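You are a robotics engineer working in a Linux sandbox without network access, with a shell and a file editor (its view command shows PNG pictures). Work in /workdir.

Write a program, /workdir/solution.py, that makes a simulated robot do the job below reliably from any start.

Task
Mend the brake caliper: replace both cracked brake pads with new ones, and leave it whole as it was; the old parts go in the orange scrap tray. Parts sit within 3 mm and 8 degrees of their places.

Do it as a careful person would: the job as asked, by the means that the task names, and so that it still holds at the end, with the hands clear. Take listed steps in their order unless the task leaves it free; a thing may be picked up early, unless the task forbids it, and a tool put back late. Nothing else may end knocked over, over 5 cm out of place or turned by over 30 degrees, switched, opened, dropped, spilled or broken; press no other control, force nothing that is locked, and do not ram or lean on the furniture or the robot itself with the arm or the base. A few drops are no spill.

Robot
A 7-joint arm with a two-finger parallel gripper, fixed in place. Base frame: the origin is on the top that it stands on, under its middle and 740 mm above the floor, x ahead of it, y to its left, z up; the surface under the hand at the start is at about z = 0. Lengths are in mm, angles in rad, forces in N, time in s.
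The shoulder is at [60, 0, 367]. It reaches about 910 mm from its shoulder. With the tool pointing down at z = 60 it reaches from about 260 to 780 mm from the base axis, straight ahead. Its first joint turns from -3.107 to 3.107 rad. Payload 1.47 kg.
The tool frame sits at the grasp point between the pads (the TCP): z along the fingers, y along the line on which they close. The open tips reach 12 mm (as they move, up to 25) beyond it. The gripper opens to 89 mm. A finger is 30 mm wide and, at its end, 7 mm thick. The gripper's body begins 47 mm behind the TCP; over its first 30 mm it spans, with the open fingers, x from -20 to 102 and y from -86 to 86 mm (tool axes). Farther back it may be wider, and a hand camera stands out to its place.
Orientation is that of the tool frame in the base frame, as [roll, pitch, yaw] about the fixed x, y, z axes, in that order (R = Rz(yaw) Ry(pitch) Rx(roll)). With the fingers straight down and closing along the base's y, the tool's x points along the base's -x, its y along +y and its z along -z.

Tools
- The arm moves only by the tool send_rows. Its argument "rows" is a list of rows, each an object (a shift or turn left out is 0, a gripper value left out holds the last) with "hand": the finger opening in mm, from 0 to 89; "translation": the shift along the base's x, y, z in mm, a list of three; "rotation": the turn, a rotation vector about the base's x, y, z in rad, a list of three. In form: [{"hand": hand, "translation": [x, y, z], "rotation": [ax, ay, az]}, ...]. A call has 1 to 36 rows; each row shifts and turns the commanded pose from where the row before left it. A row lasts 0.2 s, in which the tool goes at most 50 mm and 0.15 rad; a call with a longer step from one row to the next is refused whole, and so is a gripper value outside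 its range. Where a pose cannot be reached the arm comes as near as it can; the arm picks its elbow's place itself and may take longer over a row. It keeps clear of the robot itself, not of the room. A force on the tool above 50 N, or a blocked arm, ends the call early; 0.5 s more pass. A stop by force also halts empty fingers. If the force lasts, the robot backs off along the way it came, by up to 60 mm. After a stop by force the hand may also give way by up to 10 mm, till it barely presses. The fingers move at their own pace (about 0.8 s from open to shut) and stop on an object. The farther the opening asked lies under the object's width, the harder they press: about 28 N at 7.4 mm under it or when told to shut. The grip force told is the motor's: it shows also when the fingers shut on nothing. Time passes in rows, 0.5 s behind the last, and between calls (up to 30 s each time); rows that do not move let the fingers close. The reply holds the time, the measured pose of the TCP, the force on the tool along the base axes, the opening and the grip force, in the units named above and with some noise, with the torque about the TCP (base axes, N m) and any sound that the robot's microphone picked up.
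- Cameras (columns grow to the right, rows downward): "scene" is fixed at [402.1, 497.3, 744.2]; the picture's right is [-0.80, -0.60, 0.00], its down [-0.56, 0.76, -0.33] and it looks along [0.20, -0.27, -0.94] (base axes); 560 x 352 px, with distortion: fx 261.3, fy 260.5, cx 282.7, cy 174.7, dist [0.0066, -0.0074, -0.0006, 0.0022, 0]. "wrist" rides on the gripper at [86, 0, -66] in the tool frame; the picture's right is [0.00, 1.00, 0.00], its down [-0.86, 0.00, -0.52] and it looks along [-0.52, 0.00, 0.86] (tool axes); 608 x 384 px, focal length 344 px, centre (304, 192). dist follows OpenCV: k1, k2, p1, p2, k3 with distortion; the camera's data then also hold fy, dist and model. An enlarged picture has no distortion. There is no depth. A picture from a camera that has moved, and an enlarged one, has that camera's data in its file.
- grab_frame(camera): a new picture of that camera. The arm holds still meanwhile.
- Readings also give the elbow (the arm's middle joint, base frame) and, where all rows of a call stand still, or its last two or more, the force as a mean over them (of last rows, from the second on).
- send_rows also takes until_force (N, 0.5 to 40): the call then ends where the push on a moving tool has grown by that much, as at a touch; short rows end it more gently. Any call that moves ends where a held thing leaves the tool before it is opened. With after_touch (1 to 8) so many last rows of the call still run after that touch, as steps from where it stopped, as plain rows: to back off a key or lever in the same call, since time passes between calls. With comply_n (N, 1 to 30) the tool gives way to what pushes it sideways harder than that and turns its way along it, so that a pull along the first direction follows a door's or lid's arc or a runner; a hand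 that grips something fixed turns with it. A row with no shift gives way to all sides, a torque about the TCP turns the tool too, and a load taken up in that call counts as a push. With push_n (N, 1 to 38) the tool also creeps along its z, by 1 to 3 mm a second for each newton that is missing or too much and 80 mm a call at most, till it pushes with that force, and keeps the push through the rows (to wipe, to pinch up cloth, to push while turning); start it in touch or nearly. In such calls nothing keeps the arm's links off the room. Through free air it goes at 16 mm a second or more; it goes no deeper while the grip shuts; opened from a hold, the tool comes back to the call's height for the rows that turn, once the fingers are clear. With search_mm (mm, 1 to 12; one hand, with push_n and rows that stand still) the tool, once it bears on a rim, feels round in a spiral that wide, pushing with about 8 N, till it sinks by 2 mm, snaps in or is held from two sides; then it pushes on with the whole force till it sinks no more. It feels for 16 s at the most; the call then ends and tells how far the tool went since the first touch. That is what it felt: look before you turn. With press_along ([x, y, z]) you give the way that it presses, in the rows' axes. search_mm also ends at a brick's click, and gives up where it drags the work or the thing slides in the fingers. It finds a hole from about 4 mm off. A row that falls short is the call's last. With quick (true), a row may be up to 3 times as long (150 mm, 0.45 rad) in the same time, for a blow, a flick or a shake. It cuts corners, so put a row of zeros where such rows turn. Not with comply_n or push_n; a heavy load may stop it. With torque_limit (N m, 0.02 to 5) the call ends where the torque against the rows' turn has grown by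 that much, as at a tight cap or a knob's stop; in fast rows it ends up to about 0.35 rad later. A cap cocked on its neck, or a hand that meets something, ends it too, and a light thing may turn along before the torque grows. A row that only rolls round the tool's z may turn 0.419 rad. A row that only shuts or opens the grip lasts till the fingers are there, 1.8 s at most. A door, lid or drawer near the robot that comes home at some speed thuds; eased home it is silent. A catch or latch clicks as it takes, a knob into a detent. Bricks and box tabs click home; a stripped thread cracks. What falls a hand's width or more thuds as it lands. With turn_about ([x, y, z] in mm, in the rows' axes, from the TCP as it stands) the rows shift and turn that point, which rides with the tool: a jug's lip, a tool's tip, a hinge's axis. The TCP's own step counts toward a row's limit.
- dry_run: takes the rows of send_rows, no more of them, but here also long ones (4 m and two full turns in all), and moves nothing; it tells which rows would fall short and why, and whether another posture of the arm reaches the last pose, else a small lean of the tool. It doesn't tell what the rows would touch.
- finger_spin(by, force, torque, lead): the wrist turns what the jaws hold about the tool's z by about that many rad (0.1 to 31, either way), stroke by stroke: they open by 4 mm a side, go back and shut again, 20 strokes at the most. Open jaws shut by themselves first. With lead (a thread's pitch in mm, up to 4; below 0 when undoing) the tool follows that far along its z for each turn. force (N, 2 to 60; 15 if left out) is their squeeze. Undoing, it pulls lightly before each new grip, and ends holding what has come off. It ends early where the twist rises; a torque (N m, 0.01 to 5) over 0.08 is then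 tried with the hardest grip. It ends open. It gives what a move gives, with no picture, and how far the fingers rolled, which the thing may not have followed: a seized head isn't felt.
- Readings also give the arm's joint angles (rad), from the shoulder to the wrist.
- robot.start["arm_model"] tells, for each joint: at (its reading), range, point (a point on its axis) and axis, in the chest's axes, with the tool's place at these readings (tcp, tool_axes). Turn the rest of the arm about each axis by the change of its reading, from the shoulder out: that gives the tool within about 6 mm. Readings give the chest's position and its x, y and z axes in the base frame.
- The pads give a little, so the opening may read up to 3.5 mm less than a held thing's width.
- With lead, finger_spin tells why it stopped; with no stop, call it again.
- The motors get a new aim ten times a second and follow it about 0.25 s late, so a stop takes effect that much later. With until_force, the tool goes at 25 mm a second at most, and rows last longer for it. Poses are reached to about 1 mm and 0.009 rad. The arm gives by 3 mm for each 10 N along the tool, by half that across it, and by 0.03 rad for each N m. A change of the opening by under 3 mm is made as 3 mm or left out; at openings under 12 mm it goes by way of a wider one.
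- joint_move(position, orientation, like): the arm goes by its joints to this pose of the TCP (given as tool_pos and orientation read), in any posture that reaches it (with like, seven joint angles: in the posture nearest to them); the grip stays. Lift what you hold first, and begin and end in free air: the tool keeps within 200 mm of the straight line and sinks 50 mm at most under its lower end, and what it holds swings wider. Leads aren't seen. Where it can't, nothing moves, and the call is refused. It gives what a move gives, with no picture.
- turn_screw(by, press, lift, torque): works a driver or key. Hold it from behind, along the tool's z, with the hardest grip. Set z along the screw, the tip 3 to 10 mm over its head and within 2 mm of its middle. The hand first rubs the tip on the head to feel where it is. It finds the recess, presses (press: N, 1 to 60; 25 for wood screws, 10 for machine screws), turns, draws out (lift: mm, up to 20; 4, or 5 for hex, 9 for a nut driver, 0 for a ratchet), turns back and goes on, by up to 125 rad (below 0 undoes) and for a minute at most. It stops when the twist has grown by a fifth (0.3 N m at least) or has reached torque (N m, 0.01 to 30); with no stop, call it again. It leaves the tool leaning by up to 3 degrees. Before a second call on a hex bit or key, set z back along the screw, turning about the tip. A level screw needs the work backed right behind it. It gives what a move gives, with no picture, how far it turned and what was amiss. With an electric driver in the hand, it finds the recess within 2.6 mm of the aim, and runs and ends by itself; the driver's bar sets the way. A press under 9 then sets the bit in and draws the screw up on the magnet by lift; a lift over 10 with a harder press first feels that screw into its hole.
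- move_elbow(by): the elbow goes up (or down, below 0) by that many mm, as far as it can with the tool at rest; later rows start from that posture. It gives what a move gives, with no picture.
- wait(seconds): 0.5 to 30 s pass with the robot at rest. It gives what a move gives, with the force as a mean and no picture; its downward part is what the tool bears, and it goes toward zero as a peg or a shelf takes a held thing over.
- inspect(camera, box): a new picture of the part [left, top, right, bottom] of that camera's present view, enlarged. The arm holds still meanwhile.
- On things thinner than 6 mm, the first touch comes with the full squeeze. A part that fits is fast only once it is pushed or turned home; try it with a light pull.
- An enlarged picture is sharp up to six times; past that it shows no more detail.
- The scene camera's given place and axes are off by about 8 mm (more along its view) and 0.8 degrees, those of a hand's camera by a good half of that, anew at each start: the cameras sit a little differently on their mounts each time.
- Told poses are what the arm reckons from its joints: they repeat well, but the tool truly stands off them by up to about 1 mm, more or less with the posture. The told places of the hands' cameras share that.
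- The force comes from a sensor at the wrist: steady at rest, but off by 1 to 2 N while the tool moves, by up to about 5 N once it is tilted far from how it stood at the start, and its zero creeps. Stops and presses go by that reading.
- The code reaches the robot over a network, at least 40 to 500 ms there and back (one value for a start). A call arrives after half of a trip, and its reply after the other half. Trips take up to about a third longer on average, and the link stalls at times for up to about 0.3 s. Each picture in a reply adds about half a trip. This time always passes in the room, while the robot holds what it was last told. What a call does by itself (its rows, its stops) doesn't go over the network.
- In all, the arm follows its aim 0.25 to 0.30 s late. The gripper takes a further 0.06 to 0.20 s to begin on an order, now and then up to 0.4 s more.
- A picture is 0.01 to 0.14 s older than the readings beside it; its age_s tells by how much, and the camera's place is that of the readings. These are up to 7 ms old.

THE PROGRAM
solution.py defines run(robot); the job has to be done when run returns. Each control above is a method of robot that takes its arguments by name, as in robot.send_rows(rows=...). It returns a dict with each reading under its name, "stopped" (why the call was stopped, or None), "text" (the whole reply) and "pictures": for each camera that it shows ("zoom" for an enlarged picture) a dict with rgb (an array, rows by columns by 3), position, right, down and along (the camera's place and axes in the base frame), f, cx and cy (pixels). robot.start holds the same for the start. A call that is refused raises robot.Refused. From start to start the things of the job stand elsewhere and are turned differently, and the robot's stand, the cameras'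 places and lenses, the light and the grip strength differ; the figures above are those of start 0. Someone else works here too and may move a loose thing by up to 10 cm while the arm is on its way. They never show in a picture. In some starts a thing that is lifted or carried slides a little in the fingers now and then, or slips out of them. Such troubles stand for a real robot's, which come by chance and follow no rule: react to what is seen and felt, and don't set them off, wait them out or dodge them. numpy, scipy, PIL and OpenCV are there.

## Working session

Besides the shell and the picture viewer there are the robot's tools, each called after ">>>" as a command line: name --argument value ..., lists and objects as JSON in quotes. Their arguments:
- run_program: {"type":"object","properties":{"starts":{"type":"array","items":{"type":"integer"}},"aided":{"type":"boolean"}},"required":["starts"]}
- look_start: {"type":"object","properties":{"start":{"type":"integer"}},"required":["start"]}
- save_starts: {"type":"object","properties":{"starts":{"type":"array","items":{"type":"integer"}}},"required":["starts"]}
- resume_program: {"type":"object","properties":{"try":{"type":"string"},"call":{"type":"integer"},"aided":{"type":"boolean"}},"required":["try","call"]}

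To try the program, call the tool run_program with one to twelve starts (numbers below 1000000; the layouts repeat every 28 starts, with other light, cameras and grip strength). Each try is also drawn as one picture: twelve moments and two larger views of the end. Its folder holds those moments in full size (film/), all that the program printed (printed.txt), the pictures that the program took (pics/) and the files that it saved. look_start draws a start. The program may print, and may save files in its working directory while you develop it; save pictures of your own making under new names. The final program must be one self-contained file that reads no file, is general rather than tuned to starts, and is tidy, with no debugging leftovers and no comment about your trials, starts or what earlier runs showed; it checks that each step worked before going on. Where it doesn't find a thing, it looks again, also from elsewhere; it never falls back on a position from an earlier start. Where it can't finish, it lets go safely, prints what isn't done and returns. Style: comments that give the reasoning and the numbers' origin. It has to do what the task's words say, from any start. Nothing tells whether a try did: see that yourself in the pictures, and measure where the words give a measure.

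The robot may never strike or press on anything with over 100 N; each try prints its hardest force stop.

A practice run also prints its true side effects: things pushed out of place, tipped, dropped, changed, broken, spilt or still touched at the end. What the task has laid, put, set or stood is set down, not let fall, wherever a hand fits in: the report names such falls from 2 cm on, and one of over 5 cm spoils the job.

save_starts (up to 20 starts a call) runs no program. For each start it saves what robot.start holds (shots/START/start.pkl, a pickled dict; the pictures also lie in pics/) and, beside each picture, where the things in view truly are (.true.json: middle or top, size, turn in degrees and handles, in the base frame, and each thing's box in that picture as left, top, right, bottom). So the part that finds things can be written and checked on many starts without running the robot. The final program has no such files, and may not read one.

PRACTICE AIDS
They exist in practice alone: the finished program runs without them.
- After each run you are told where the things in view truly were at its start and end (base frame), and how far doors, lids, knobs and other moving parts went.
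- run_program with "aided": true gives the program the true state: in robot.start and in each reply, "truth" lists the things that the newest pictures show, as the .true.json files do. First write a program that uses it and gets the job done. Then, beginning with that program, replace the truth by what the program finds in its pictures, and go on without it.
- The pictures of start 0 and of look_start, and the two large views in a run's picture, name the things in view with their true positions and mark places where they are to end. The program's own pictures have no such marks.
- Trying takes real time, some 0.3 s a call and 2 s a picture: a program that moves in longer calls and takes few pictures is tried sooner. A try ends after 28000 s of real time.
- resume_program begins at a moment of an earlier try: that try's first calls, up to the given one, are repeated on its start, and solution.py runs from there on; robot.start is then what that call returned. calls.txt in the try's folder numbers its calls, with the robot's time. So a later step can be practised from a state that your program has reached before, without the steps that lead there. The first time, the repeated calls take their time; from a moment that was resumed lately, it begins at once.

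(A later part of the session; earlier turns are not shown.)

>>> run_program --starts '[1]' --aided true

```text
start 1: the program ran to its end; ended at 28 s after 27 calls; force stops 0; side effects: none; picture: runs/004_start1/film.png
truly, at the start (base frame, mm): new brake pad middle [235.0, 201.0, 52.0], turned 0.0 degrees; new brake pad middle [235.0, 259.0, 52.0], turned 180.0 degrees; pad pin middle [420.0, 222.0, 90.0], turned 0.0 degrees; cracked brake pad middle [420.0, 223.0, 78.0], turned 0.0 degrees; cracked brake pad middle [420.0, 237.0, 78.0], turned 180.0 degrees; scrap top [605.0, 230.0, 8.0], turned 0.0 degrees; pad rack middle [235.0, 230.0, 16.0], turned 0.0 degrees; brake caliper middle [420.0, 230.0, 51.0], turned 0.0 degrees; leaflet middle [460.0, 449.0, 133.0], turned -7.0 degrees; grey job tray middle [420.0, 230.0, 6.0], turned 0.0 degrees; yellow cloth middle [8.0, 316.0, 23.0], its own corners [[-89.0, 282.0, 1.0], [9.0, 366.0, 1.0], [121.0, 286.0, 1.0], [87.0, 313.0, 19.0]], 18% lying open
truly, at the end (base frame, mm): new brake pad middle [235.0, 201.0, 52.0], turned 0.0 degrees; new brake pad middle [235.0, 259.0, 52.0], turned 180.0 degrees; scrap top [605.0, 230.0, 8.0], turned 0.0 degrees; pad rack middle [235.0, 230.0, 16.0], turned 0.0 degrees; leaflet middle [460.0, 449.0, 133.0], turned -7.0 degrees; brake caliper middle [420.0, 230.0, 51.0], turned 0.0 degrees; grey job tray middle [420.0, 230.0, 6.0], turned 0.0 degrees; yellow cloth middle [8.0, 316.0, 23.0], its own corners [[-89.0, 282.0, 1.0], [9.0, 366.0, 1.0], [121.0, 286.0, 1.0], [87.0, 313.0, 19.0]], 18% lying open
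go [420. 230. 330.] -> [419.0, 230.1, 330.1] [-3.142, 0.0, -3.141] F [0.0, -0.1, 0.0] T [0.01, 0.0, -0.01] op 88.8 0.1 stop None t 2.5
clock: 2.5
tool_pos: [419.0, 230.1, 330.1]
orientation: [-3.142, 0.0, -3.141]
force: [0.0, -0.1, 0.0]
wrist_torque: [0.01, 0.0, -0.01]
opening: 88.8
gripper_force: 0.1
joint angles: [0.656, -0.143, -0.084, 2.187, -0.014, 1.096, -2.562]
elbow: [70.9, 2.8, 663.8]
joints allow a turn about the tool's z of: [5.585, -0.524]
chest position: [-0.1, -0.0, 366.9]
chest axes: [[1.0, 0.0, 0.0], [0.0, 1.0, 0.0], [0.0, 0.0, 1.0]]
dict_keys(['stopped', 'text', 'clock', 'tool_pos', 'orientation', 'force', 'wrist_torque', 'opening', 'gripper_force', 'joint angles', 'elbow', "joints allow a turn about the tool's z of", 'chest position', 'chest axes', 'truth', 'pictures']) dict_keys([])
go [380. 230. 220.] -> [380.2, 230.0, 220.2] [-3.142, 0.0, -3.141] F [-0.1, -0.1, 0.1] T [0.01, -0.01, 0.0] op 88.8 0.1 stop None t 4.9
{'position': array([294. , 230. , 287.3]), 'right': array([-0.e+00,  1.e+00, -2.e-04]), 'down': array([8.561e-01, 1.000e-04, 5.168e-01]), 'along': array([ 5.168e-01, -2.000e-04, -8.561e-01]), 'f': 825.0, 'cx': 304.0, 'cy': 220.8, 'age_s': 0.05, 'rgb': (384, 608, 3)}
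go [440. 230. 260.] -> [433.7, 230.1, 255.5] [3.138, 0.002, -1.738] F [0.1, 0.0, -0.1] T [-0.01, 0.02, 0.0] op 88.8 0.1 stop None t 10.3
go [446.3 278.  283.9] -> [433.4, 233.7, 257.3] [3.14, 0.036, -1.74] F [-0.2, 0.1, 0.2] T [-0.01, -0.03, 0.0] op 88.8 0.0 stop None t 11.3
go [420.  180.2 186. ] -> [432.7, 229.6, 253.0] [3.138, 0.03, -1.74] F [-0.1, 0.0, 0.2] T [-0.01, -0.02, 0.0] op 88.8 0.1 stop None t 14.1
go [420.  139.4 149. ] -> [432.3, 227.7, 251.1] [3.131, 0.028, -1.751] F [0.1, 0.0, 0.2] T [0.0, 0.02, 0.01] op 88.8 0.2 stop None t 15.8
go [246.3 175.5 177.4] -> [258.1, 263.3, 279.7] [-3.126, -0.466, -1.686] F [0.2, -0.1, -0.3] T [0.0, 0.04, -0.02] op 88.8 0.0 stop None t 18.5
go [300. 230. 260.] -> [312.6, 318.4, 362.0] [-3.021, -0.605, 2.922] F [-0.4, 0.0, 0.1] T [0.01, -0.04, 0.02] op 88.8 0.0 stop None t 22.4
go [459.7 230.  178.1] -> [431.2, 317.3, 301.8] [-2.869, -0.996, 2.808] F [0.0, 0.0, -0.8] T [0.02, 0.09, 0.03] op 88.8 0.2 stop None t 24.0
go [274.7 230.  178.1] -> [246.2, 316.9, 301.4] [-2.869, -0.993, 2.81] F [0.1, 0.2, 0.0] T [0.01, 0.01, 0.05] op 88.8 0.1 stop None t 26.7
```

```bash
cd /workdir; ls runs/004_start1 runs/004_start1/*/; cat runs/004_start1/calls.txt | cut -c1-200| head -12
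```

```text
runs/004_start1:
calls.txt
film
film.png
leaf.pkl
leaf.png
leaf0.pkl
leaf0.png
leaf1.pkl
leaf1.png
leaf2.pkl
leaf2.png
leaf3.pkl
leaf3.png
pics
printed.txt
rack.pkl
rack.png
rackz.pkl
rackz.png
rtop.pkl
rtop.png
rtopz.pkl
rtopz.png
side.pkl
side.png
side2.pkl
side2.png
side2z.pkl
side2z.png
sidez.pkl
sidez.png
solution.py
top.pkl
top.png
top0.pkl
top0.png
top0z.pkl
top0z.png
topz.pkl
topz.png

runs/004_start1/film/:
00_0s.png
01_0s.png
02_5s.png
03_5s.png
04_10s.png
05_10s.png
06_16s.png
07_16s.png
08_22s.png
09_22s.png
10_28s.png
11_28s.png

runs/004_start1/pics/:
000_scene.json
000_scene.png
000_wrist.json
000_wrist.png
003_wrist.json
003_wrist.png
005_zoom.json
005_zoom.png
009_wrist.json
009_wrist.png
010_zoom.json
010_zoom.png
011_zoom.json
011_zoom.png
012_zoom.json
012_zoom.png
013_zoom.json
013_zoom.png
015_wrist.json
015_wrist.png
016_zoom.json
016_zoom.png
019_wrist.json
019_wrist.png
020_zoom.json
020_zoom.png
022_wrist.json
022_wrist.png
023_zoom.json
023_zoom.png
027_wrist.json
027_wrist.png
028_zoom.json
028_zoom.png
030_wrist.json
030_wrist.png
031_zoom.json
031_zoom.png
1 2.5 s send_rows
2 4.9 s send_rows
3 5.1 s grab_frame
4 5.4 s inspect
5 10.3 s send_rows
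6 11.3 s send_rows
7 11.6 s grab_frame
8 11.9 s inspect
9 12.3 s inspect
10 12.6 s inspect
11 12.9 s inspect
12 14.1 s send_rows
```

View /workdir/runs/004_start1/film.png

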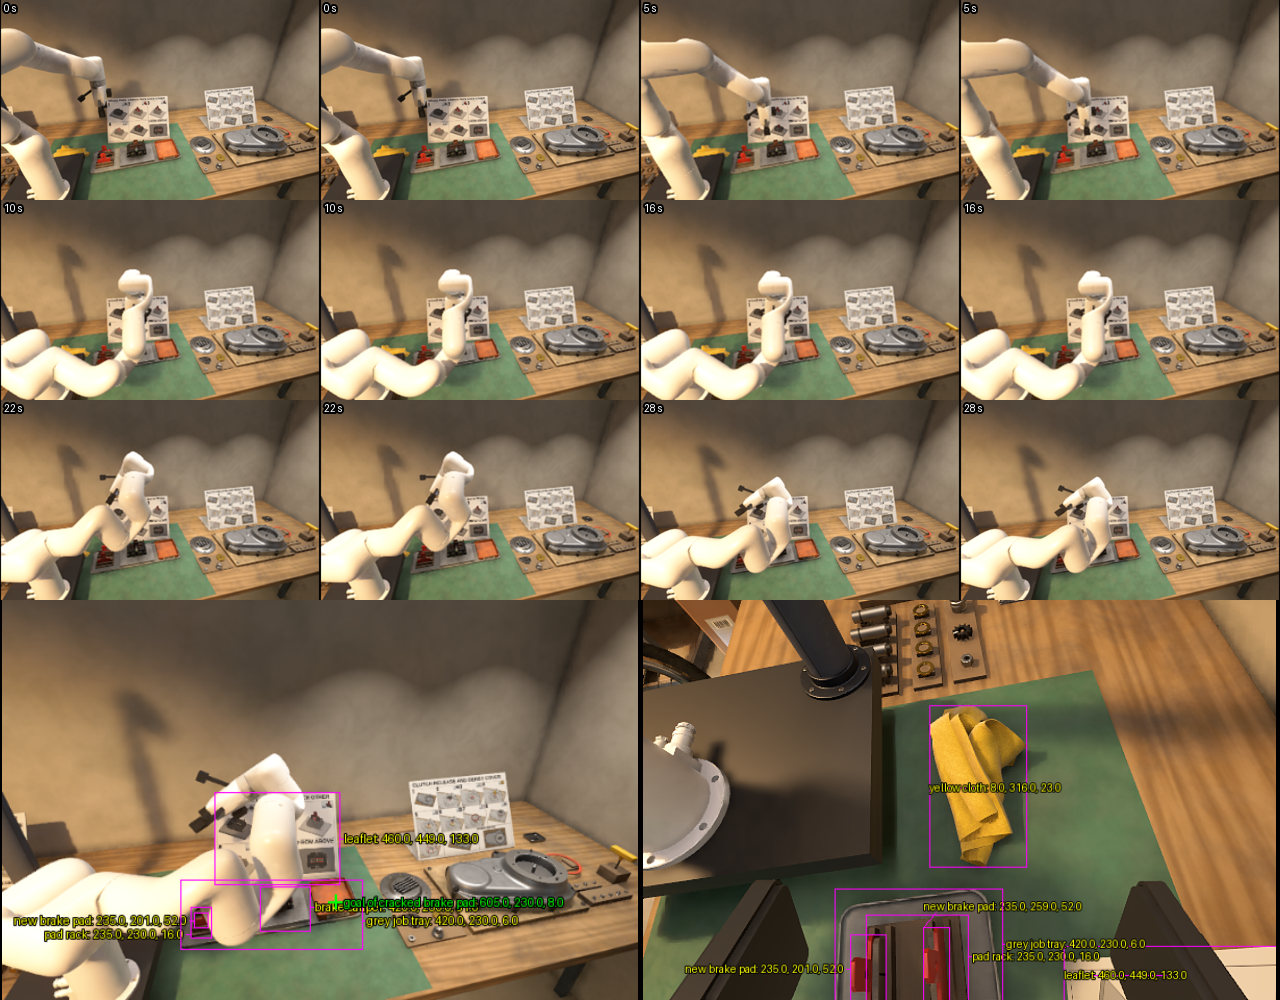

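```bash
cd /workdir; cat > mont.py <<'E'
import sys
from PIL import Image, ImageDraw
out=sys.argv[1]; cols=int(sys.argv[2]); fs=sys.argv[3:]
ims=[Image.open(f).convert('RGB') for f in fs]
w=max(i.width for i in ims); h=max(i.height for i in ims)
W=Image.new('RGB',(w*cols,h*((len(ims)+cols-1)//cols)))
for k,i in enumerate(ims):
    ImageDraw.Draw(i).text((3,3),'/'.join(fs[k].split('/')[-3:])[-44:],fill=(255,255,0))
    W.paste(i,((k%cols)*w,(k//cols)*h))
W.save(out)
E
cd runs/004_start1; python3 ../../mont.py ../../m.png 2 top0.png top0z.png leaf.png leaf0.png leaf2.png leaf3.png
```

```text
(no output)
```

View /workdir/m.png

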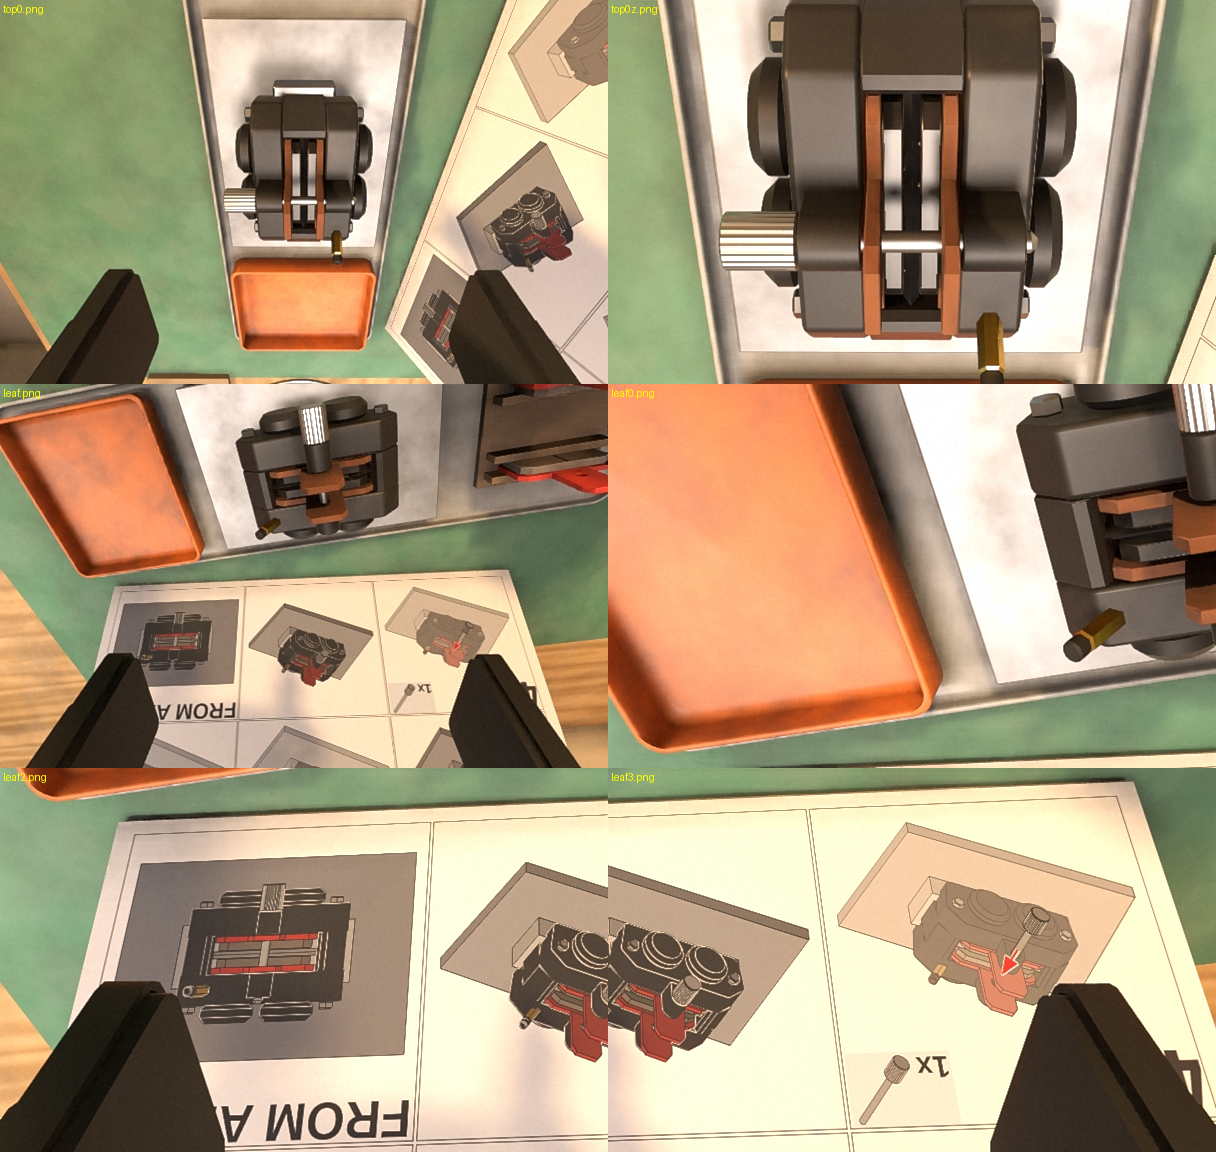

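```bash
cd /workdir; cat > dev/base.py <<'E'
import numpy as np, cv2, pickle
from scipy.spatial.transform import Rotation as Rot
np.set_printoptions(precision=2,suppress=True,linewidth=170)

def Rdown(yaw=0.0):
    return Rot.from_euler('z',yaw).as_matrix() @ np.diag([-1.,1,-1])

class Kin:
    def __init__(s,start):
        m=start['arm_model']; s.m=m
        s.at=np.array(m['at']); s.pt=np.array(m['point'])+start['chest position']; s.ax=np.array(m['axis'])
        s.tcp=np.array(m['tcp'])+start['chest position']; s.R=np.array(m['tool_axes']).T; s.rng=np.array(m['range'])
    def fk(s,q):
        R=np.eye(3); t=np.zeros(3); ax=[]; pt=[]
        for i in range(7):
            ax.append(R@s.ax[i]); pt.append(R@s.pt[i]+t)
            Q=Rot.from_rotvec(s.ax[i]/np.linalg.norm(s.ax[i])*(q[i]-s.at[i])).as_matrix()
            t=t+R@(s.pt[i]-Q@s.pt[i]); R=R@Q
        p=R@s.tcp+t; ax=np.array(ax); pt=np.array(pt)
        return p,R@s.R,np.vstack([np.cross(ax,p-pt).T,ax.T]),pt
    def ik(s,p,R):
        b=np.arctan2(p[1],p[0]-60); yaw=np.arctan2(-R[0,1],R[1,1])
        q0=np.array([b,-0.1,0,2.2,0,1.1,(b-yaw)%(2*np.pi)-np.pi]); q=q0.copy()
        for k in range(100):
            pp,RR,J,_=s.fk(q); e=np.r_[(p-pp)/300,Rot.from_matrix(R@RR.T).as_rotvec(),-0.3*q[2]]
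            J=np.vstack([J[:3]/300,J[3:],0.3*np.eye(7)[2]])
            dq=np.linalg.solve(J.T@J+1e-4*np.eye(7),J.T@e); q+=dq*min(1,0.3/abs(dq).max())
            if abs(dq).max()<1e-5: break
        q[6]=(q[6]+np.pi)%(2*np.pi)-np.pi
        return q

class Arm:
    def __init__(s,robot):
        s.r=robot; s.last=robot.start
        s.p,s.R=s.meas()
        s.k=Kin(robot.start) if 'arm_model' in robot.start else None
    def meas(s):
        return np.array(s.last['tool_pos'],float),Rot.from_euler('xyz',s.last['orientation']).as_matrix()
    def say(s,p):
        l=s.last
        print('go',np.round(p,1),'->',l['tool_pos'],l['orientation'],'F',l['force'],'T',l['wrist_torque'],'op',l['opening'],l['gripper_force'],'stop',l['stopped'],'t',l['clock'],{k:v for k,v in l.items() if k not in ('stopped', 'text', 'clock', 'tool_pos', 'orientation', 'force', 'wrist_torque', 'opening', 'gripper_force', 'joint angles', 'elbow', "joints allow a turn about the tool's z of", 'chest position', 'chest axes', 'truth', 'pictures')} or '')
    def jm(s,p,R):
        p=np.array(p,float); q=s.k.ik(p,R)
        s.last=s.r.joint_move(position=p.tolist(),orientation=Rot.from_matrix(R).as_euler('xyz').tolist(),like=q.tolist())
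        s.p,s.R=p,R; s.say(p); print('   q',q,s.last['joint angles'])
    def go(s,p=None,R=None,hand=None,step=40,still=0,**kw):
        p=s.p if p is None else np.array(p,float); R=s.R if R is None else R
        d=p-s.p; rv=Rot.from_matrix(R@s.R.T).as_rotvec()
        n=max(1,int(np.ceil(np.linalg.norm(d)/step)),int(np.ceil(np.linalg.norm(rv)/0.14)))
        rows=[{'translation':(d/n).tolist(),'rotation':(rv/n).tolist()} for _ in range(n)]+[{'translation':[0,0,0]}]*still
        if hand is not None: rows[0]['hand']=hand
        while rows:
            s.last=s.r.send_rows(rows=rows[:36],**kw); rows=rows[36:]
            if s.last['stopped']: break
        s.p,s.R=p,R
        s.say(p)
        if s.last['stopped'] or np.linalg.norm(s.meas()[0]-p)>12: s.p,s.R=s.meas()
        return s.last
    def shot(s,name,cam='wrist',box=None):
        r=s.r.grab_frame(camera=cam) if box is None else s.r.inspect(camera=cam,box=[int(b) for b in box])
        pic=list(r['pictures'].values())[0] if box is None else r['pictures']['zoom']
        cv2.imwrite(name+'.png',pic['rgb'][...,::-1]); pickle.dump((pic,{k:v for k,v in r.items() if k!='pictures'}),open(name+'.pkl','wb'))
        s.truth=r.get('truth')
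        return pic
    def tr(s,*names):
        for t in s.truth or []:
            if any(n in t['name'] for n in names): print('     TRUE',{k:v for k,v in t.items() if k not in('box','size')})
    def zoom(s,name,P,z=3):
        p,R=s.meas(); C=np.array([[0,1,0],[-0.856,0,-0.517],[-0.517,0,0.856]])
        c=C@(R.T@(np.array(P)-p)-[86.7,0,-66.7]); u,v=304+343.8*c[0]/c[2],192+343.8*c[1]/c[2]
        w,h=304/z,192/z; u=np.clip(u,w,608-w); v=np.clip(v,h,384-h)
        return s.shot(name,box=[u-w,v-h,u+w,v+h])
    def look(s,eye,target,right):
        """tool pose that puts the wrist camera at eye looking at target"""
        a=np.array(target,float)-eye; a/=np.linalg.norm(a)
        r=np.array(right,float); r-=a*(r@a); r/=np.linalg.norm(r); d=np.cross(a,r)
        C=np.array([[0,1,0],[-0.856,0,-0.517],[-0.517,0,0.856]]).T
        R=np.array([r,d,a]).T@C.T
        R=Rot.from_matrix(R).as_matrix()
        return np.array(eye)-R@np.array([86.7,0,-66.7]),R
E
cat > dev/e2.py <<'E'
def run(robot):
    a=Arm(robot); C=np.array([420,230,0.]); K=np.array([235,230,0.]); h=np.pi/2
    def views(tag,P,yaw,z,back,zs,aim):
        R=Rdown(yaw); p=P+[0,0,z]+R[:,0]*back
        a.go(p,R,still=1); a.shot(tag)
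        for k in zs: a.zoom(f'{tag}z{k}',P+[0,0,aim],k)
    a.jm([400,200,250],Rdown(0))
    views('c0',C,0,170,-86,[2],70)
    views('c0b',C,0,170,10,[2],70)
    views('r0',K,0,170,-86,[2],50)
    views('r0b',K,0,140,0,[2],50)
    a.go([400,200,250])
    a.jm([400,200,250],Rdown(-h))
    views('c1',C,-h,170,-20,[2],70)
    views('r1',K,-h,150,20,[2],50)
    a.go([400,200,250])
    a.jm([400,200,250],Rdown(-2*h))
    views('c2',C,-2*h,170,10,[2],70)
    views('r2',K,-2*h,150,60,[2],50)
    a.go([400,200,250])
    a.jm([400,150,250],Rdown(h))
    views('r3',K,h,150,20,[2],50)
    views('c3',C,h,170,0,[2],70)
    a.go(C+[0,-140,170])
    views('c3b',C,h,60,140,[2,4],70)
    a.go(C+[0,-140,250])
    a.go(*a.look([450,50,330],[460,449,140],[-1,0,0]),still=1)
    a.shot('leaf'); a.zoom('leafz',[460,449,140],1.6)
E
cat dev/base.py dev/e2.py > solution.py
```

```text
(no output)
```

>>> run_program --starts '[1]' --aided true

```text
start 1: the program ran to its end; ended at 52 s after 46 calls; force stops 0; side effects: none; picture: runs/005_start1/film.png
truly, at the start (base frame, mm): new brake pad middle [235.0, 201.0, 52.0], turned 0.0 degrees; new brake pad middle [235.0, 259.0, 52.0], turned 180.0 degrees; pad pin middle [420.0, 222.0, 90.0], turned 0.0 degrees; cracked brake pad middle [420.0, 223.0, 78.0], turned 0.0 degrees; cracked brake pad middle [420.0, 237.0, 78.0], turned 180.0 degrees; scrap top [605.0, 230.0, 8.0], turned 0.0 degrees; pad rack middle [235.0, 230.0, 16.0], turned 0.0 degrees; brake caliper middle [420.0, 230.0, 51.0], turned 0.0 degrees; leaflet middle [460.0, 449.0, 133.0], turned -7.0 degrees; grey job tray middle [420.0, 230.0, 6.0], turned 0.0 degrees; yellow cloth middle [8.0, 316.0, 23.0], its own corners [[-89.0, 282.0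, 1.0], [9.0, 366.0, 1.0], [121.0, 286.0, 1.0], [87.0, 313.0, 19.0]], 18% lying open
truly, at the end (base frame, mm): new brake pad middle [235.0, 201.0, 52.0], turned 0.0 degrees; new brake pad middle [235.0, 259.0, 52.0], turned 180.0 degrees; pad pin middle [420.0, 222.0, 90.0], turned 0.0 degrees; cracked brake pad middle [420.0, 223.0, 78.0], turned 0.0 degrees; cracked brake pad middle [420.0, 237.0, 78.0], turned 180.0 degrees; scrap top [605.0, 230.0, 8.0], turned 0.0 degrees; brake caliper middle [420.0, 230.0, 51.0], turned 0.0 degrees; grey job tray middle [420.0, 230.0, 6.0], turned 0.0 degrees; orange scrap tray middle [605.0, 230.0, 17.0], turned 0.0 degrees; leaflet middle [460.0, 449.0, 133.0], turned -7.0 degrees; pad rack middle [235.0, 230.0, 16.0], turned 0.0 degrees
op 88.8 0.0 stop None t 11.3 
go [400. 200. 250.] -> [399.5, 200.9, 250.1] [-3.142, 0.0, -3.141] F [0.0, 0.2, 0.1] T [-0.03, 0.0, 0.0] op 88.8 0.0 stop None t 14.8 
go [400. 200. 250.] -> [399.9, 200.4, 249.8] [-3.141, 0.0, 1.568] F [0.2, 0.0, 0.2] T [0.0, 0.03, 0.0] op 88.8 0.1 stop None t 17.6 
   q [ 0.53 -0.14  0.    2.43  0.    0.85 -1.04] [0.532, -0.145, 0.0, 2.435, 0.0, 0.85, -1.035]
go [420. 210. 170.] -> [419.6, 210.3, 169.5] [-3.141, 0.0, 1.569] F [-0.1, 0.0, -0.1] T [-0.01, -0.01, 0.01] op 88.8 0.0 stop None t 19.1 
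go [235. 250. 150.] -> [234.8, 249.6, 149.4] [-3.141, 0.0, 1.57] F [-0.2, 0.0, 0.0] T [0.01, -0.02, 0.01] op 88.8 0.0 stop None t 22.0 
go [400. 200. 250.] -> [399.3, 199.6, 249.5] [-3.14, 0.0, 1.57] F [0.0, 0.0, 0.0] T [-0.02, -0.02, 0.01] op 88.8 0.1 stop None t 24.4 
go [400. 200. 250.] -> [399.5, 200.1, 249.8] [-3.14, 0.0, 0.0] F [0.0, 0.0, 0.2] T [0.01, -0.01, 0.0] op 88.8 0.0 stop None t 27.2 
   q [ 0.53 -0.14 -0.    2.44  0.    0.85  0.53] [0.517, -0.145, 0.016, 2.436, 0.005, 0.85, 0.529]
go [430. 230. 170.] -> [429.8, 230.2, 169.6] [-3.14, 0.0, 0.002] F [0.0, -0.1, 0.1] T [0.01, -0.01, 0.0] op 88.8 0.1 stop None t 28.9 
go [295. 230. 150.] -> [294.2, 230.3, 149.9] [-3.14, 0.0, 0.002] F [0.0, -0.1, -0.1] T [0.02, 0.0, 0.0] op 88.8 0.0 stop None t 31.5 
go [400. 200. 250.] -> [399.3, 199.6, 249.6] [-3.14, 0.002, 0.002] F [0.1, 0.0, 0.3] T [0.0, 0.02, 0.01] op 88.8 0.1 stop None t 33.9 
go [400. 150. 250.] -> [399.5, 150.8, 249.8] [-3.136, 0.003, -1.569] F [-0.3, 0.1, 0.0] T [-0.02, -0.04, 0.01] op 88.8 0.1 stop None t 36.4 
   q [ 0.42 -0.22 -0.    2.51  0.    0.85  1.99] [0.38, -0.225, 0.035, 2.519, 0.012, 0.843, 1.977]
go [235. 210. 150.] -> [234.3, 210.0, 149.6] [3.14, 0.002, -1.569] F [0.0, 0.1, 0.1] T [-0.01, 0.0, 0.0] op 88.8 0.1 stop None t 38.8 
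go [420. 230. 170.] -> [419.9, 230.0, 169.6] [3.138, 0.002, -1.569] F [-0.3, 0.0, 0.3] T [0.0, -0.05, 0.0] op 88.8 0.1 stop None t 41.5 
go [420.  90. 170.] -> [419.7, 90.0, 169.8] [3.14, 0.004, -1.567] F [0.3, -0.1, 0.0] T [0.01, 0.03, -0.01] op 88.8 0.0 stop None t 43.7 
go [420.  90.  60.] -> [419.3, 90.7, 59.4] [3.14, 0.002, -1.569] F [-0.1, 0.1, 0.1] T [0.0, -0.01, 0.0] op 88.8 0.1 stop None t 45.4 
go [420.  90. 250.] -> [420.2, 90.6, 249.8] [3.14, 0.002, -1.569] F [-0.3, 0.0, 0.0] T [0.01, -0.05, 0.0] op 88.8 0.0 stop None t 48.9 
go [452.3 159.1 322.1] -> [452.8, 159.3, 321.7] [-3.131, 0.587, -1.581] F [0.0, 0.0, 0.1] T [-0.01, -0.02, 0.0] op 88.8 0.1 stop None t 50.9
```

```bash
cd /workdir/runs/005_start1; python3 ../../mont.py ../../m.png 2 c0z2.png c0bz2.png c1z2.png c2z2.png c3z2.png c3bz2.png c3bz4.png leafz.png;  python3 ../../mont.py ../../m1.png 2 r0z2.png r0bz2.png r1z2.png r2z2.png r3z2.png r0b.png; head -8 printed.txt
```

```text
go [400. 200. 250.] -> [399.7, 200.3, 250.0] [-3.142, 0.0, -3.141] F [0.0, 0.0, -0.1] T [-0.01, 0.0, 0.0] op 88.8 0.1 stop None t 2.1 
   q [ 0.53 -0.14 -0.    2.43  0.    0.85 -2.61] [0.536, -0.145, -0.003, 2.435, 0.0, 0.85, -2.609]
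go [506. 230. 170.] -> [506.7, 230.4, 170.0] [-3.142, 0.0, -3.141] F [0.0, -0.2, 0.1] T [0.02, 0.0, 0.0] op 88.8 0.1 stop None t 4.7 
go [410. 230. 170.] -> [410.0, 230.2, 170.3] [-3.142, 0.001, -3.141] F [0.2, 0.0, -0.1] T [0.0, 0.02, 0.0] op 88.8 0.1 stop None t 6.9 
go [321. 230. 170.] -> [321.5, 230.5, 170.1] [-3.142, 0.001, -3.141] F [0.0, 0.0, 0.0] T [0.01, 0.0, 0.0] op 88.8 0.0 stop None t 9.1 
go [235. 230. 140.] -> [234.8, 229.6, 140.2] [-3.142, 0.001, -3.141] F [0.1, 0.2, 0.2] T [-0.02, 0.01, 0.0] op 88.8 0.0 stop None t 11.3 
go [400. 200. 250.] -> [399.5, 200.9, 250.1] [-3.142, 0.0, -3.141] F [0.0, 0.2, 0.1] T [-0.03, 0.0, 0.0] op 88.8 0.0 stop None t 14.8 
go [400. 200. 250.] -> [399.9, 200.4, 249.8] [-3.141, 0.0, 1.568] F [0.2, 0.0, 0.2] T [0.0, 0.03, 0.0] op 88.8 0.1 stop None t 17.6 
```

View /workdir/m.png

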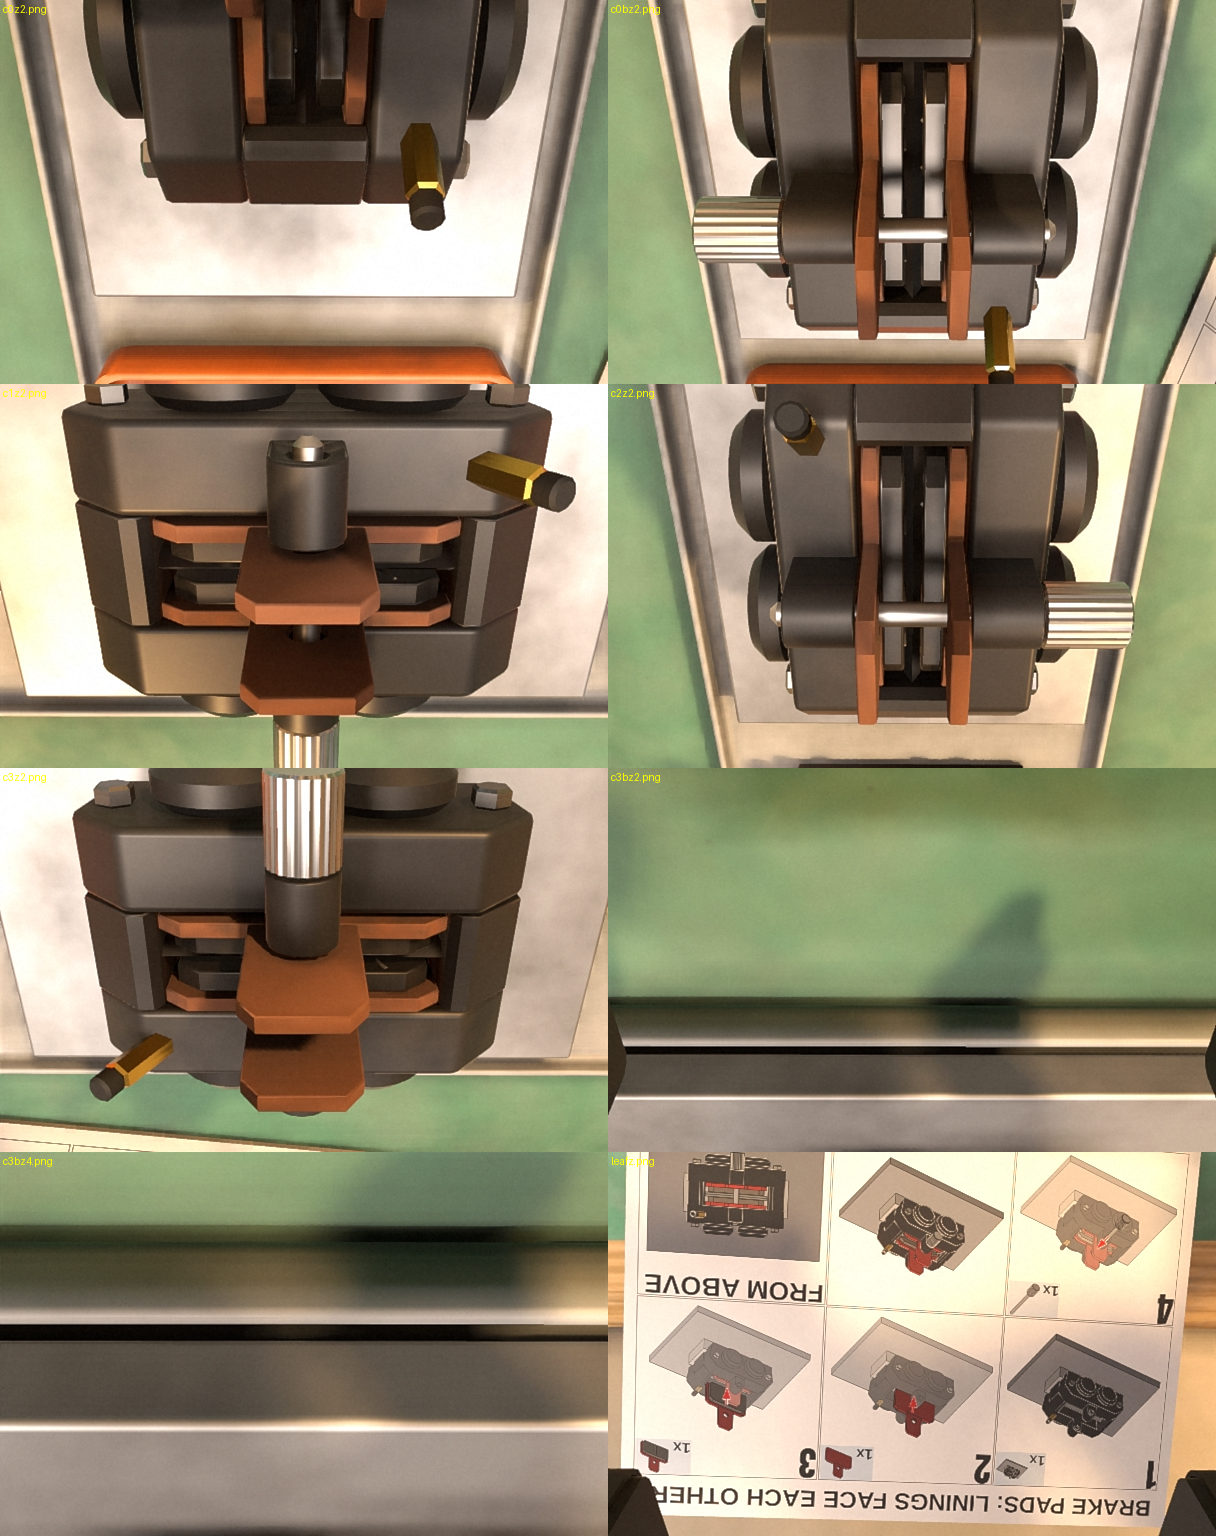

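View /workdir/m1.png

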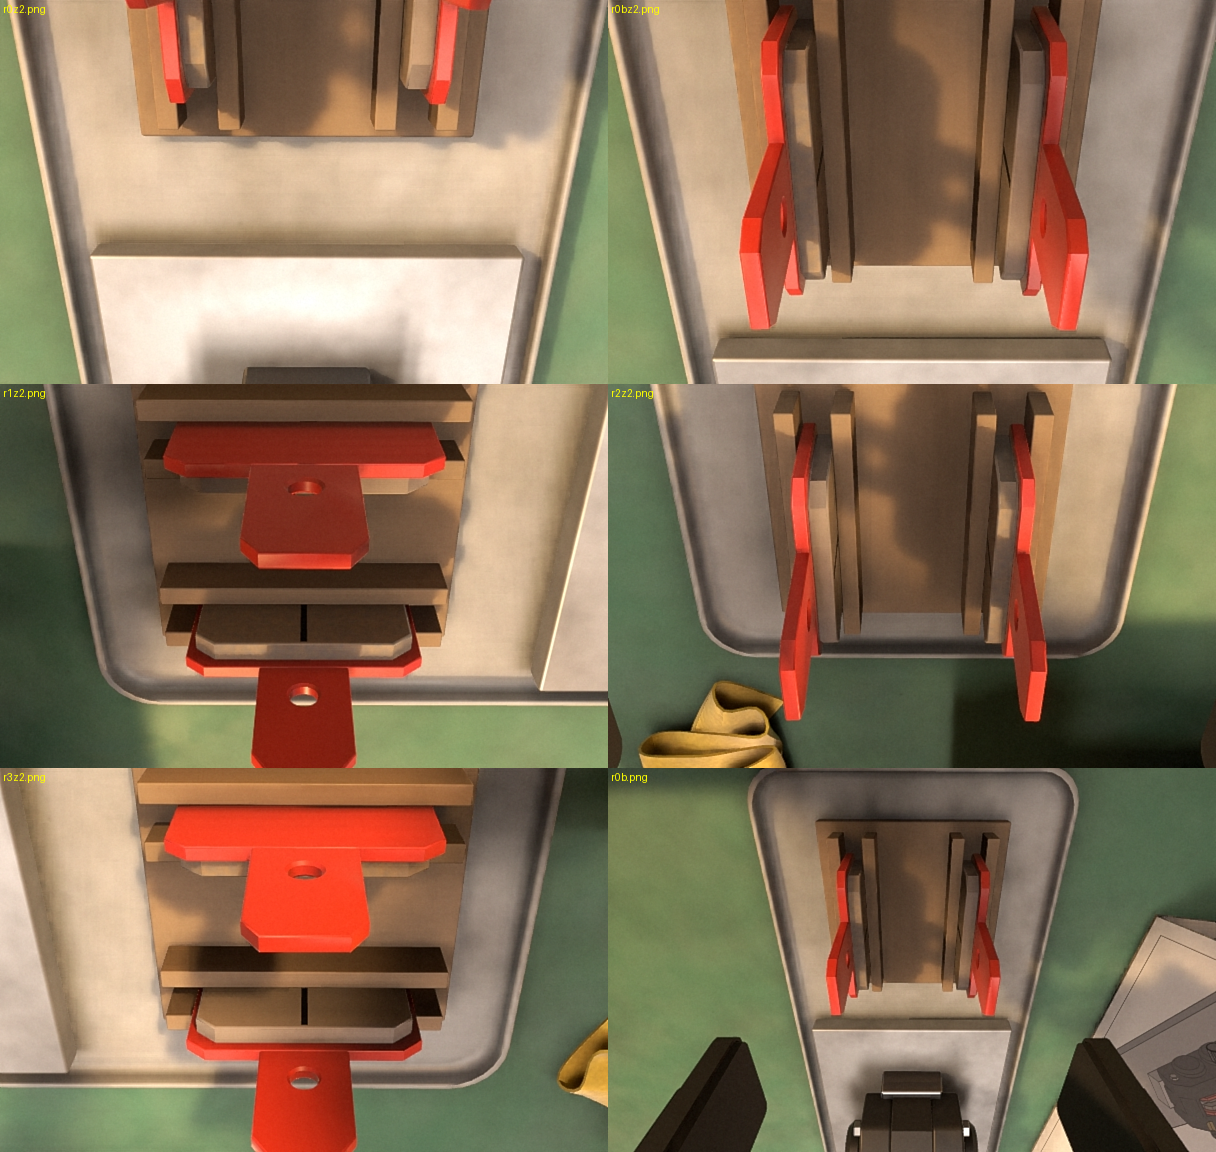

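```bash
cd /workdir; cat > dev/e3.py <<'E'
def run(robot):
    a=Arm(robot); C=np.array([420,230,0.]); K=np.array([235,230,0.]); h=np.pi/2
    a.jm(C+[0,-48,220],Rdown(-h))
    a.go(C+[0,-48,130],hand=34,still=2); a.shot('a0')
    a.go(C+[0,-48,100],step=10,still=3,until_force=5); a.shot('a1')
    a.go(hand=0,still=3); a.shot('a2'); a.tr('pin','crack')
    for d in (1,2,3,4,6,8,12,20,30,40,47.5):
        a.go(C+[0,-48-d,100],step=4,still=3)
    a.shot('a3'); a.tr('pin','crack','caliper')
    a.go(a.p+[0,0,-3],step=1,still=3)
    a.go(hand=22,still=3); a.shot('a4'); a.tr('pin','crack')
    a.go(hand=34,still=3)
    a.go(a.p+[0,0,60],still=3); a.shot('a5'); a.tr('pin','crack')
    robot.wait(seconds=20); a.shot('a6'); a.tr('pin','crack')
    a.go(hand=0,still=3); a.shot('a7')
    a.go(hand=12,still=3); a.shot('a8')
    a.shot('a9','scene',[205,200,285,280])
E
cat dev/base.py dev/e3.py > solution.py
```

```text
(no output)
```

>>> run_program --starts '[1]' --aided true

```text
start 1: the program ran to its end; ended at 63 s after 32 calls; force stops 0; side effects: none; picture: runs/006_start1/film.png
truly, at the start (base frame, mm): new brake pad middle [235.0, 201.0, 52.0], turned 0.0 degrees; new brake pad middle [235.0, 259.0, 52.0], turned 180.0 degrees; pad pin middle [420.0, 222.0, 90.0], turned 0.0 degrees; cracked brake pad middle [420.0, 223.0, 78.0], turned 0.0 degrees; cracked brake pad middle [420.0, 237.0, 78.0], turned 180.0 degrees; scrap top [605.0, 230.0, 8.0], turned 0.0 degrees; pad rack middle [235.0, 230.0, 16.0], turned 0.0 degrees; brake caliper middle [420.0, 230.0, 51.0], turned 0.0 degrees; leaflet middle [460.0, 449.0, 133.0], turned -7.0 degrees; grey job tray middle [420.0, 230.0, 6.0], turned 0.0 degrees; yellow cloth middle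 [8.0, 316.0, 23.0], its own corners [[-89.0, 282.0, 1.0], [9.0, 366.0, 1.0], [121.0, 286.0, 1.0], [87.0, 313.0, 19.0]], 18% lying open
truly, at the end (base frame, mm): new brake pad middle [235.0, 201.0, 52.0], turned 0.0 degrees; new brake pad middle [235.0, 258.0, 52.0], turned 180.0 degrees; pad pin middle [420.0, 174.0, 88.0], turned 0.0 degrees; cracked brake pad middle [420.0, 223.0, 78.0], turned 0.0 degrees; cracked brake pad middle [420.0, 237.0, 78.0], turned 180.0 degrees; scrap top [605.0, 230.0, 8.0], turned 0.0 degrees; brake caliper middle [420.0, 230.0, 51.0], turned 0.0 degrees; grey job tray middle [420.0, 230.0, 6.0], turned 0.0 degrees; pad rack middle [235.0, 230.0, 16.0], turned 0.0 degrees; orange scrap tray middle [605.0, 230.0, 17.0], turned 0.0 degrees; leaflet middle [460.0, 449.0, 133.0], turned -7.0 degrees; adjuster nut middle [780.0, 36.0, 13.0], turned 0.0 degrees; inner release ramp middle [806.0, 97.0, 12.0], turned 155.0 degrees
acked brake pad', 'centre': [420.0, 223.0, 78.0], 'yaw': 0.0, 'tilt': 1, 'foot_top_z': [38.0, 118.0]}
     TRUE {'name': 'cracked brake pad', 'centre': [420.0, 237.0, 78.0], 'yaw': 180.0, 'tilt': 1, 'foot_top_z': [38.0, 118.0]}
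     TRUE {'name': 'brake caliper', 'centre': [420.0, 230.0, 51.0], 'yaw': 0.0, 'tilt': 0, 'foot_top_z': [4.0, 98.0]}
go [420.  134.5  97. ] -> [420.1, 134.3, 97.8] [-3.14, -0.005, 1.573] F [0.0, 0.2, 2.1] T [0.17, -0.03, 0.0] op 15.6 28.0 stop None t 30.6 {'mean force': [-0.23, 0.54, 2.46]}
go [420.  134.5  97. ] -> [420.3, 134.4, 96.8] [-3.14, -0.004, 1.573] F [-0.2, -0.1, 0.0] T [0.01, -0.03, 0.01] op 22.4 0.0 stop None t 32.4 {'mean force': [-0.16, -0.17, 0.37]}
     TRUE {'name': 'pad pin', 'centre': [420.0, 174.0, 88.0], 'yaw': 0.0, 'tilt': 94, 'foot_top_z': [77.0, 99.0]}
     TRUE {'name': 'cracked brake pad', 'centre': [420.0, 223.0, 78.0], 'yaw': 0.0, 'tilt': 1, 'foot_top_z': [38.0, 118.0]}
     TRUE {'name': 'cracked brake pad', 'centre': [420.0, 237.0, 78.0], 'yaw': 180.0, 'tilt': 1, 'foot_top_z': [38.0, 118.0]}
go [420.  134.5  97. ] -> [420.2, 134.4, 96.7] [-3.14, -0.004, 1.573] F [0.0, -0.1, 0.0] T [0.01, -0.01, 0.01] op 34.4 0.0 stop None t 34.8 {'mean force': [-0.16, -0.15, 0.1]}
go [420.  134.5 157. ] -> [419.6, 134.4, 157.0] [-3.14, -0.004, 1.573] F [-0.1, 0.1, -0.1] T [-0.01, -0.02, 0.0] op 34.4 0.0 stop None t 36.5 {'mean force': [-0.34, -0.06, 0.17]}
     TRUE {'name': 'pad pin', 'centre': [420.0, 174.0, 88.0], 'yaw': 0.0, 'tilt': 94, 'foot_top_z': [77.0, 99.0]}
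     TRUE {'name': 'cracked brake pad', 'centre': [420.0, 223.0, 78.0], 'yaw': 0.0, 'tilt': 1, 'foot_top_z': [38.0, 118.0]}
     TRUE {'name': 'cracked brake pad', 'centre': [420.0, 237.0, 78.0], 'yaw': 180.0, 'tilt': 1, 'foot_top_z': [38.0, 118.0]}
     TRUE {'name': 'pad pin', 'centre': [420.0, 174.0, 88.0], 'yaw': 0.0, 'tilt': 94, 'foot_top_z': [77.0, 99.0]}
     TRUE {'name': 'cracked brake pad', 'centre': [420.0, 223.0, 78.0], 'yaw': 0.0, 'tilt': 1, 'foot_top_z': [38.0, 118.0]}
     TRUE {'name': 'cracked brake pad', 'centre': [420.0, 237.0, 78.0], 'yaw': 180.0, 'tilt': 1, 'foot_top_z': [38.0, 118.0]}
go [420.  134.5 157. ] -> [419.6, 134.4, 156.8] [-3.14, -0.004, 1.573] F [0.0, 0.0, -0.1] T [0.0, -0.01, 0.0] op 0.0 21.0 stop None t 60.1 {'mean force': [-0.06, 0.0, -0.09]}
go [420.  134.5 157. ] -> [419.6, 134.4, 156.8] [-3.14, -0.004, 1.573] F [-0.1, -0.1, 0.0] T [0.02, -0.02, 0.0] op 12.0 0.1 stop None t 62.2 {'mean force': [-0.06, -0.01, -0.08]}
```

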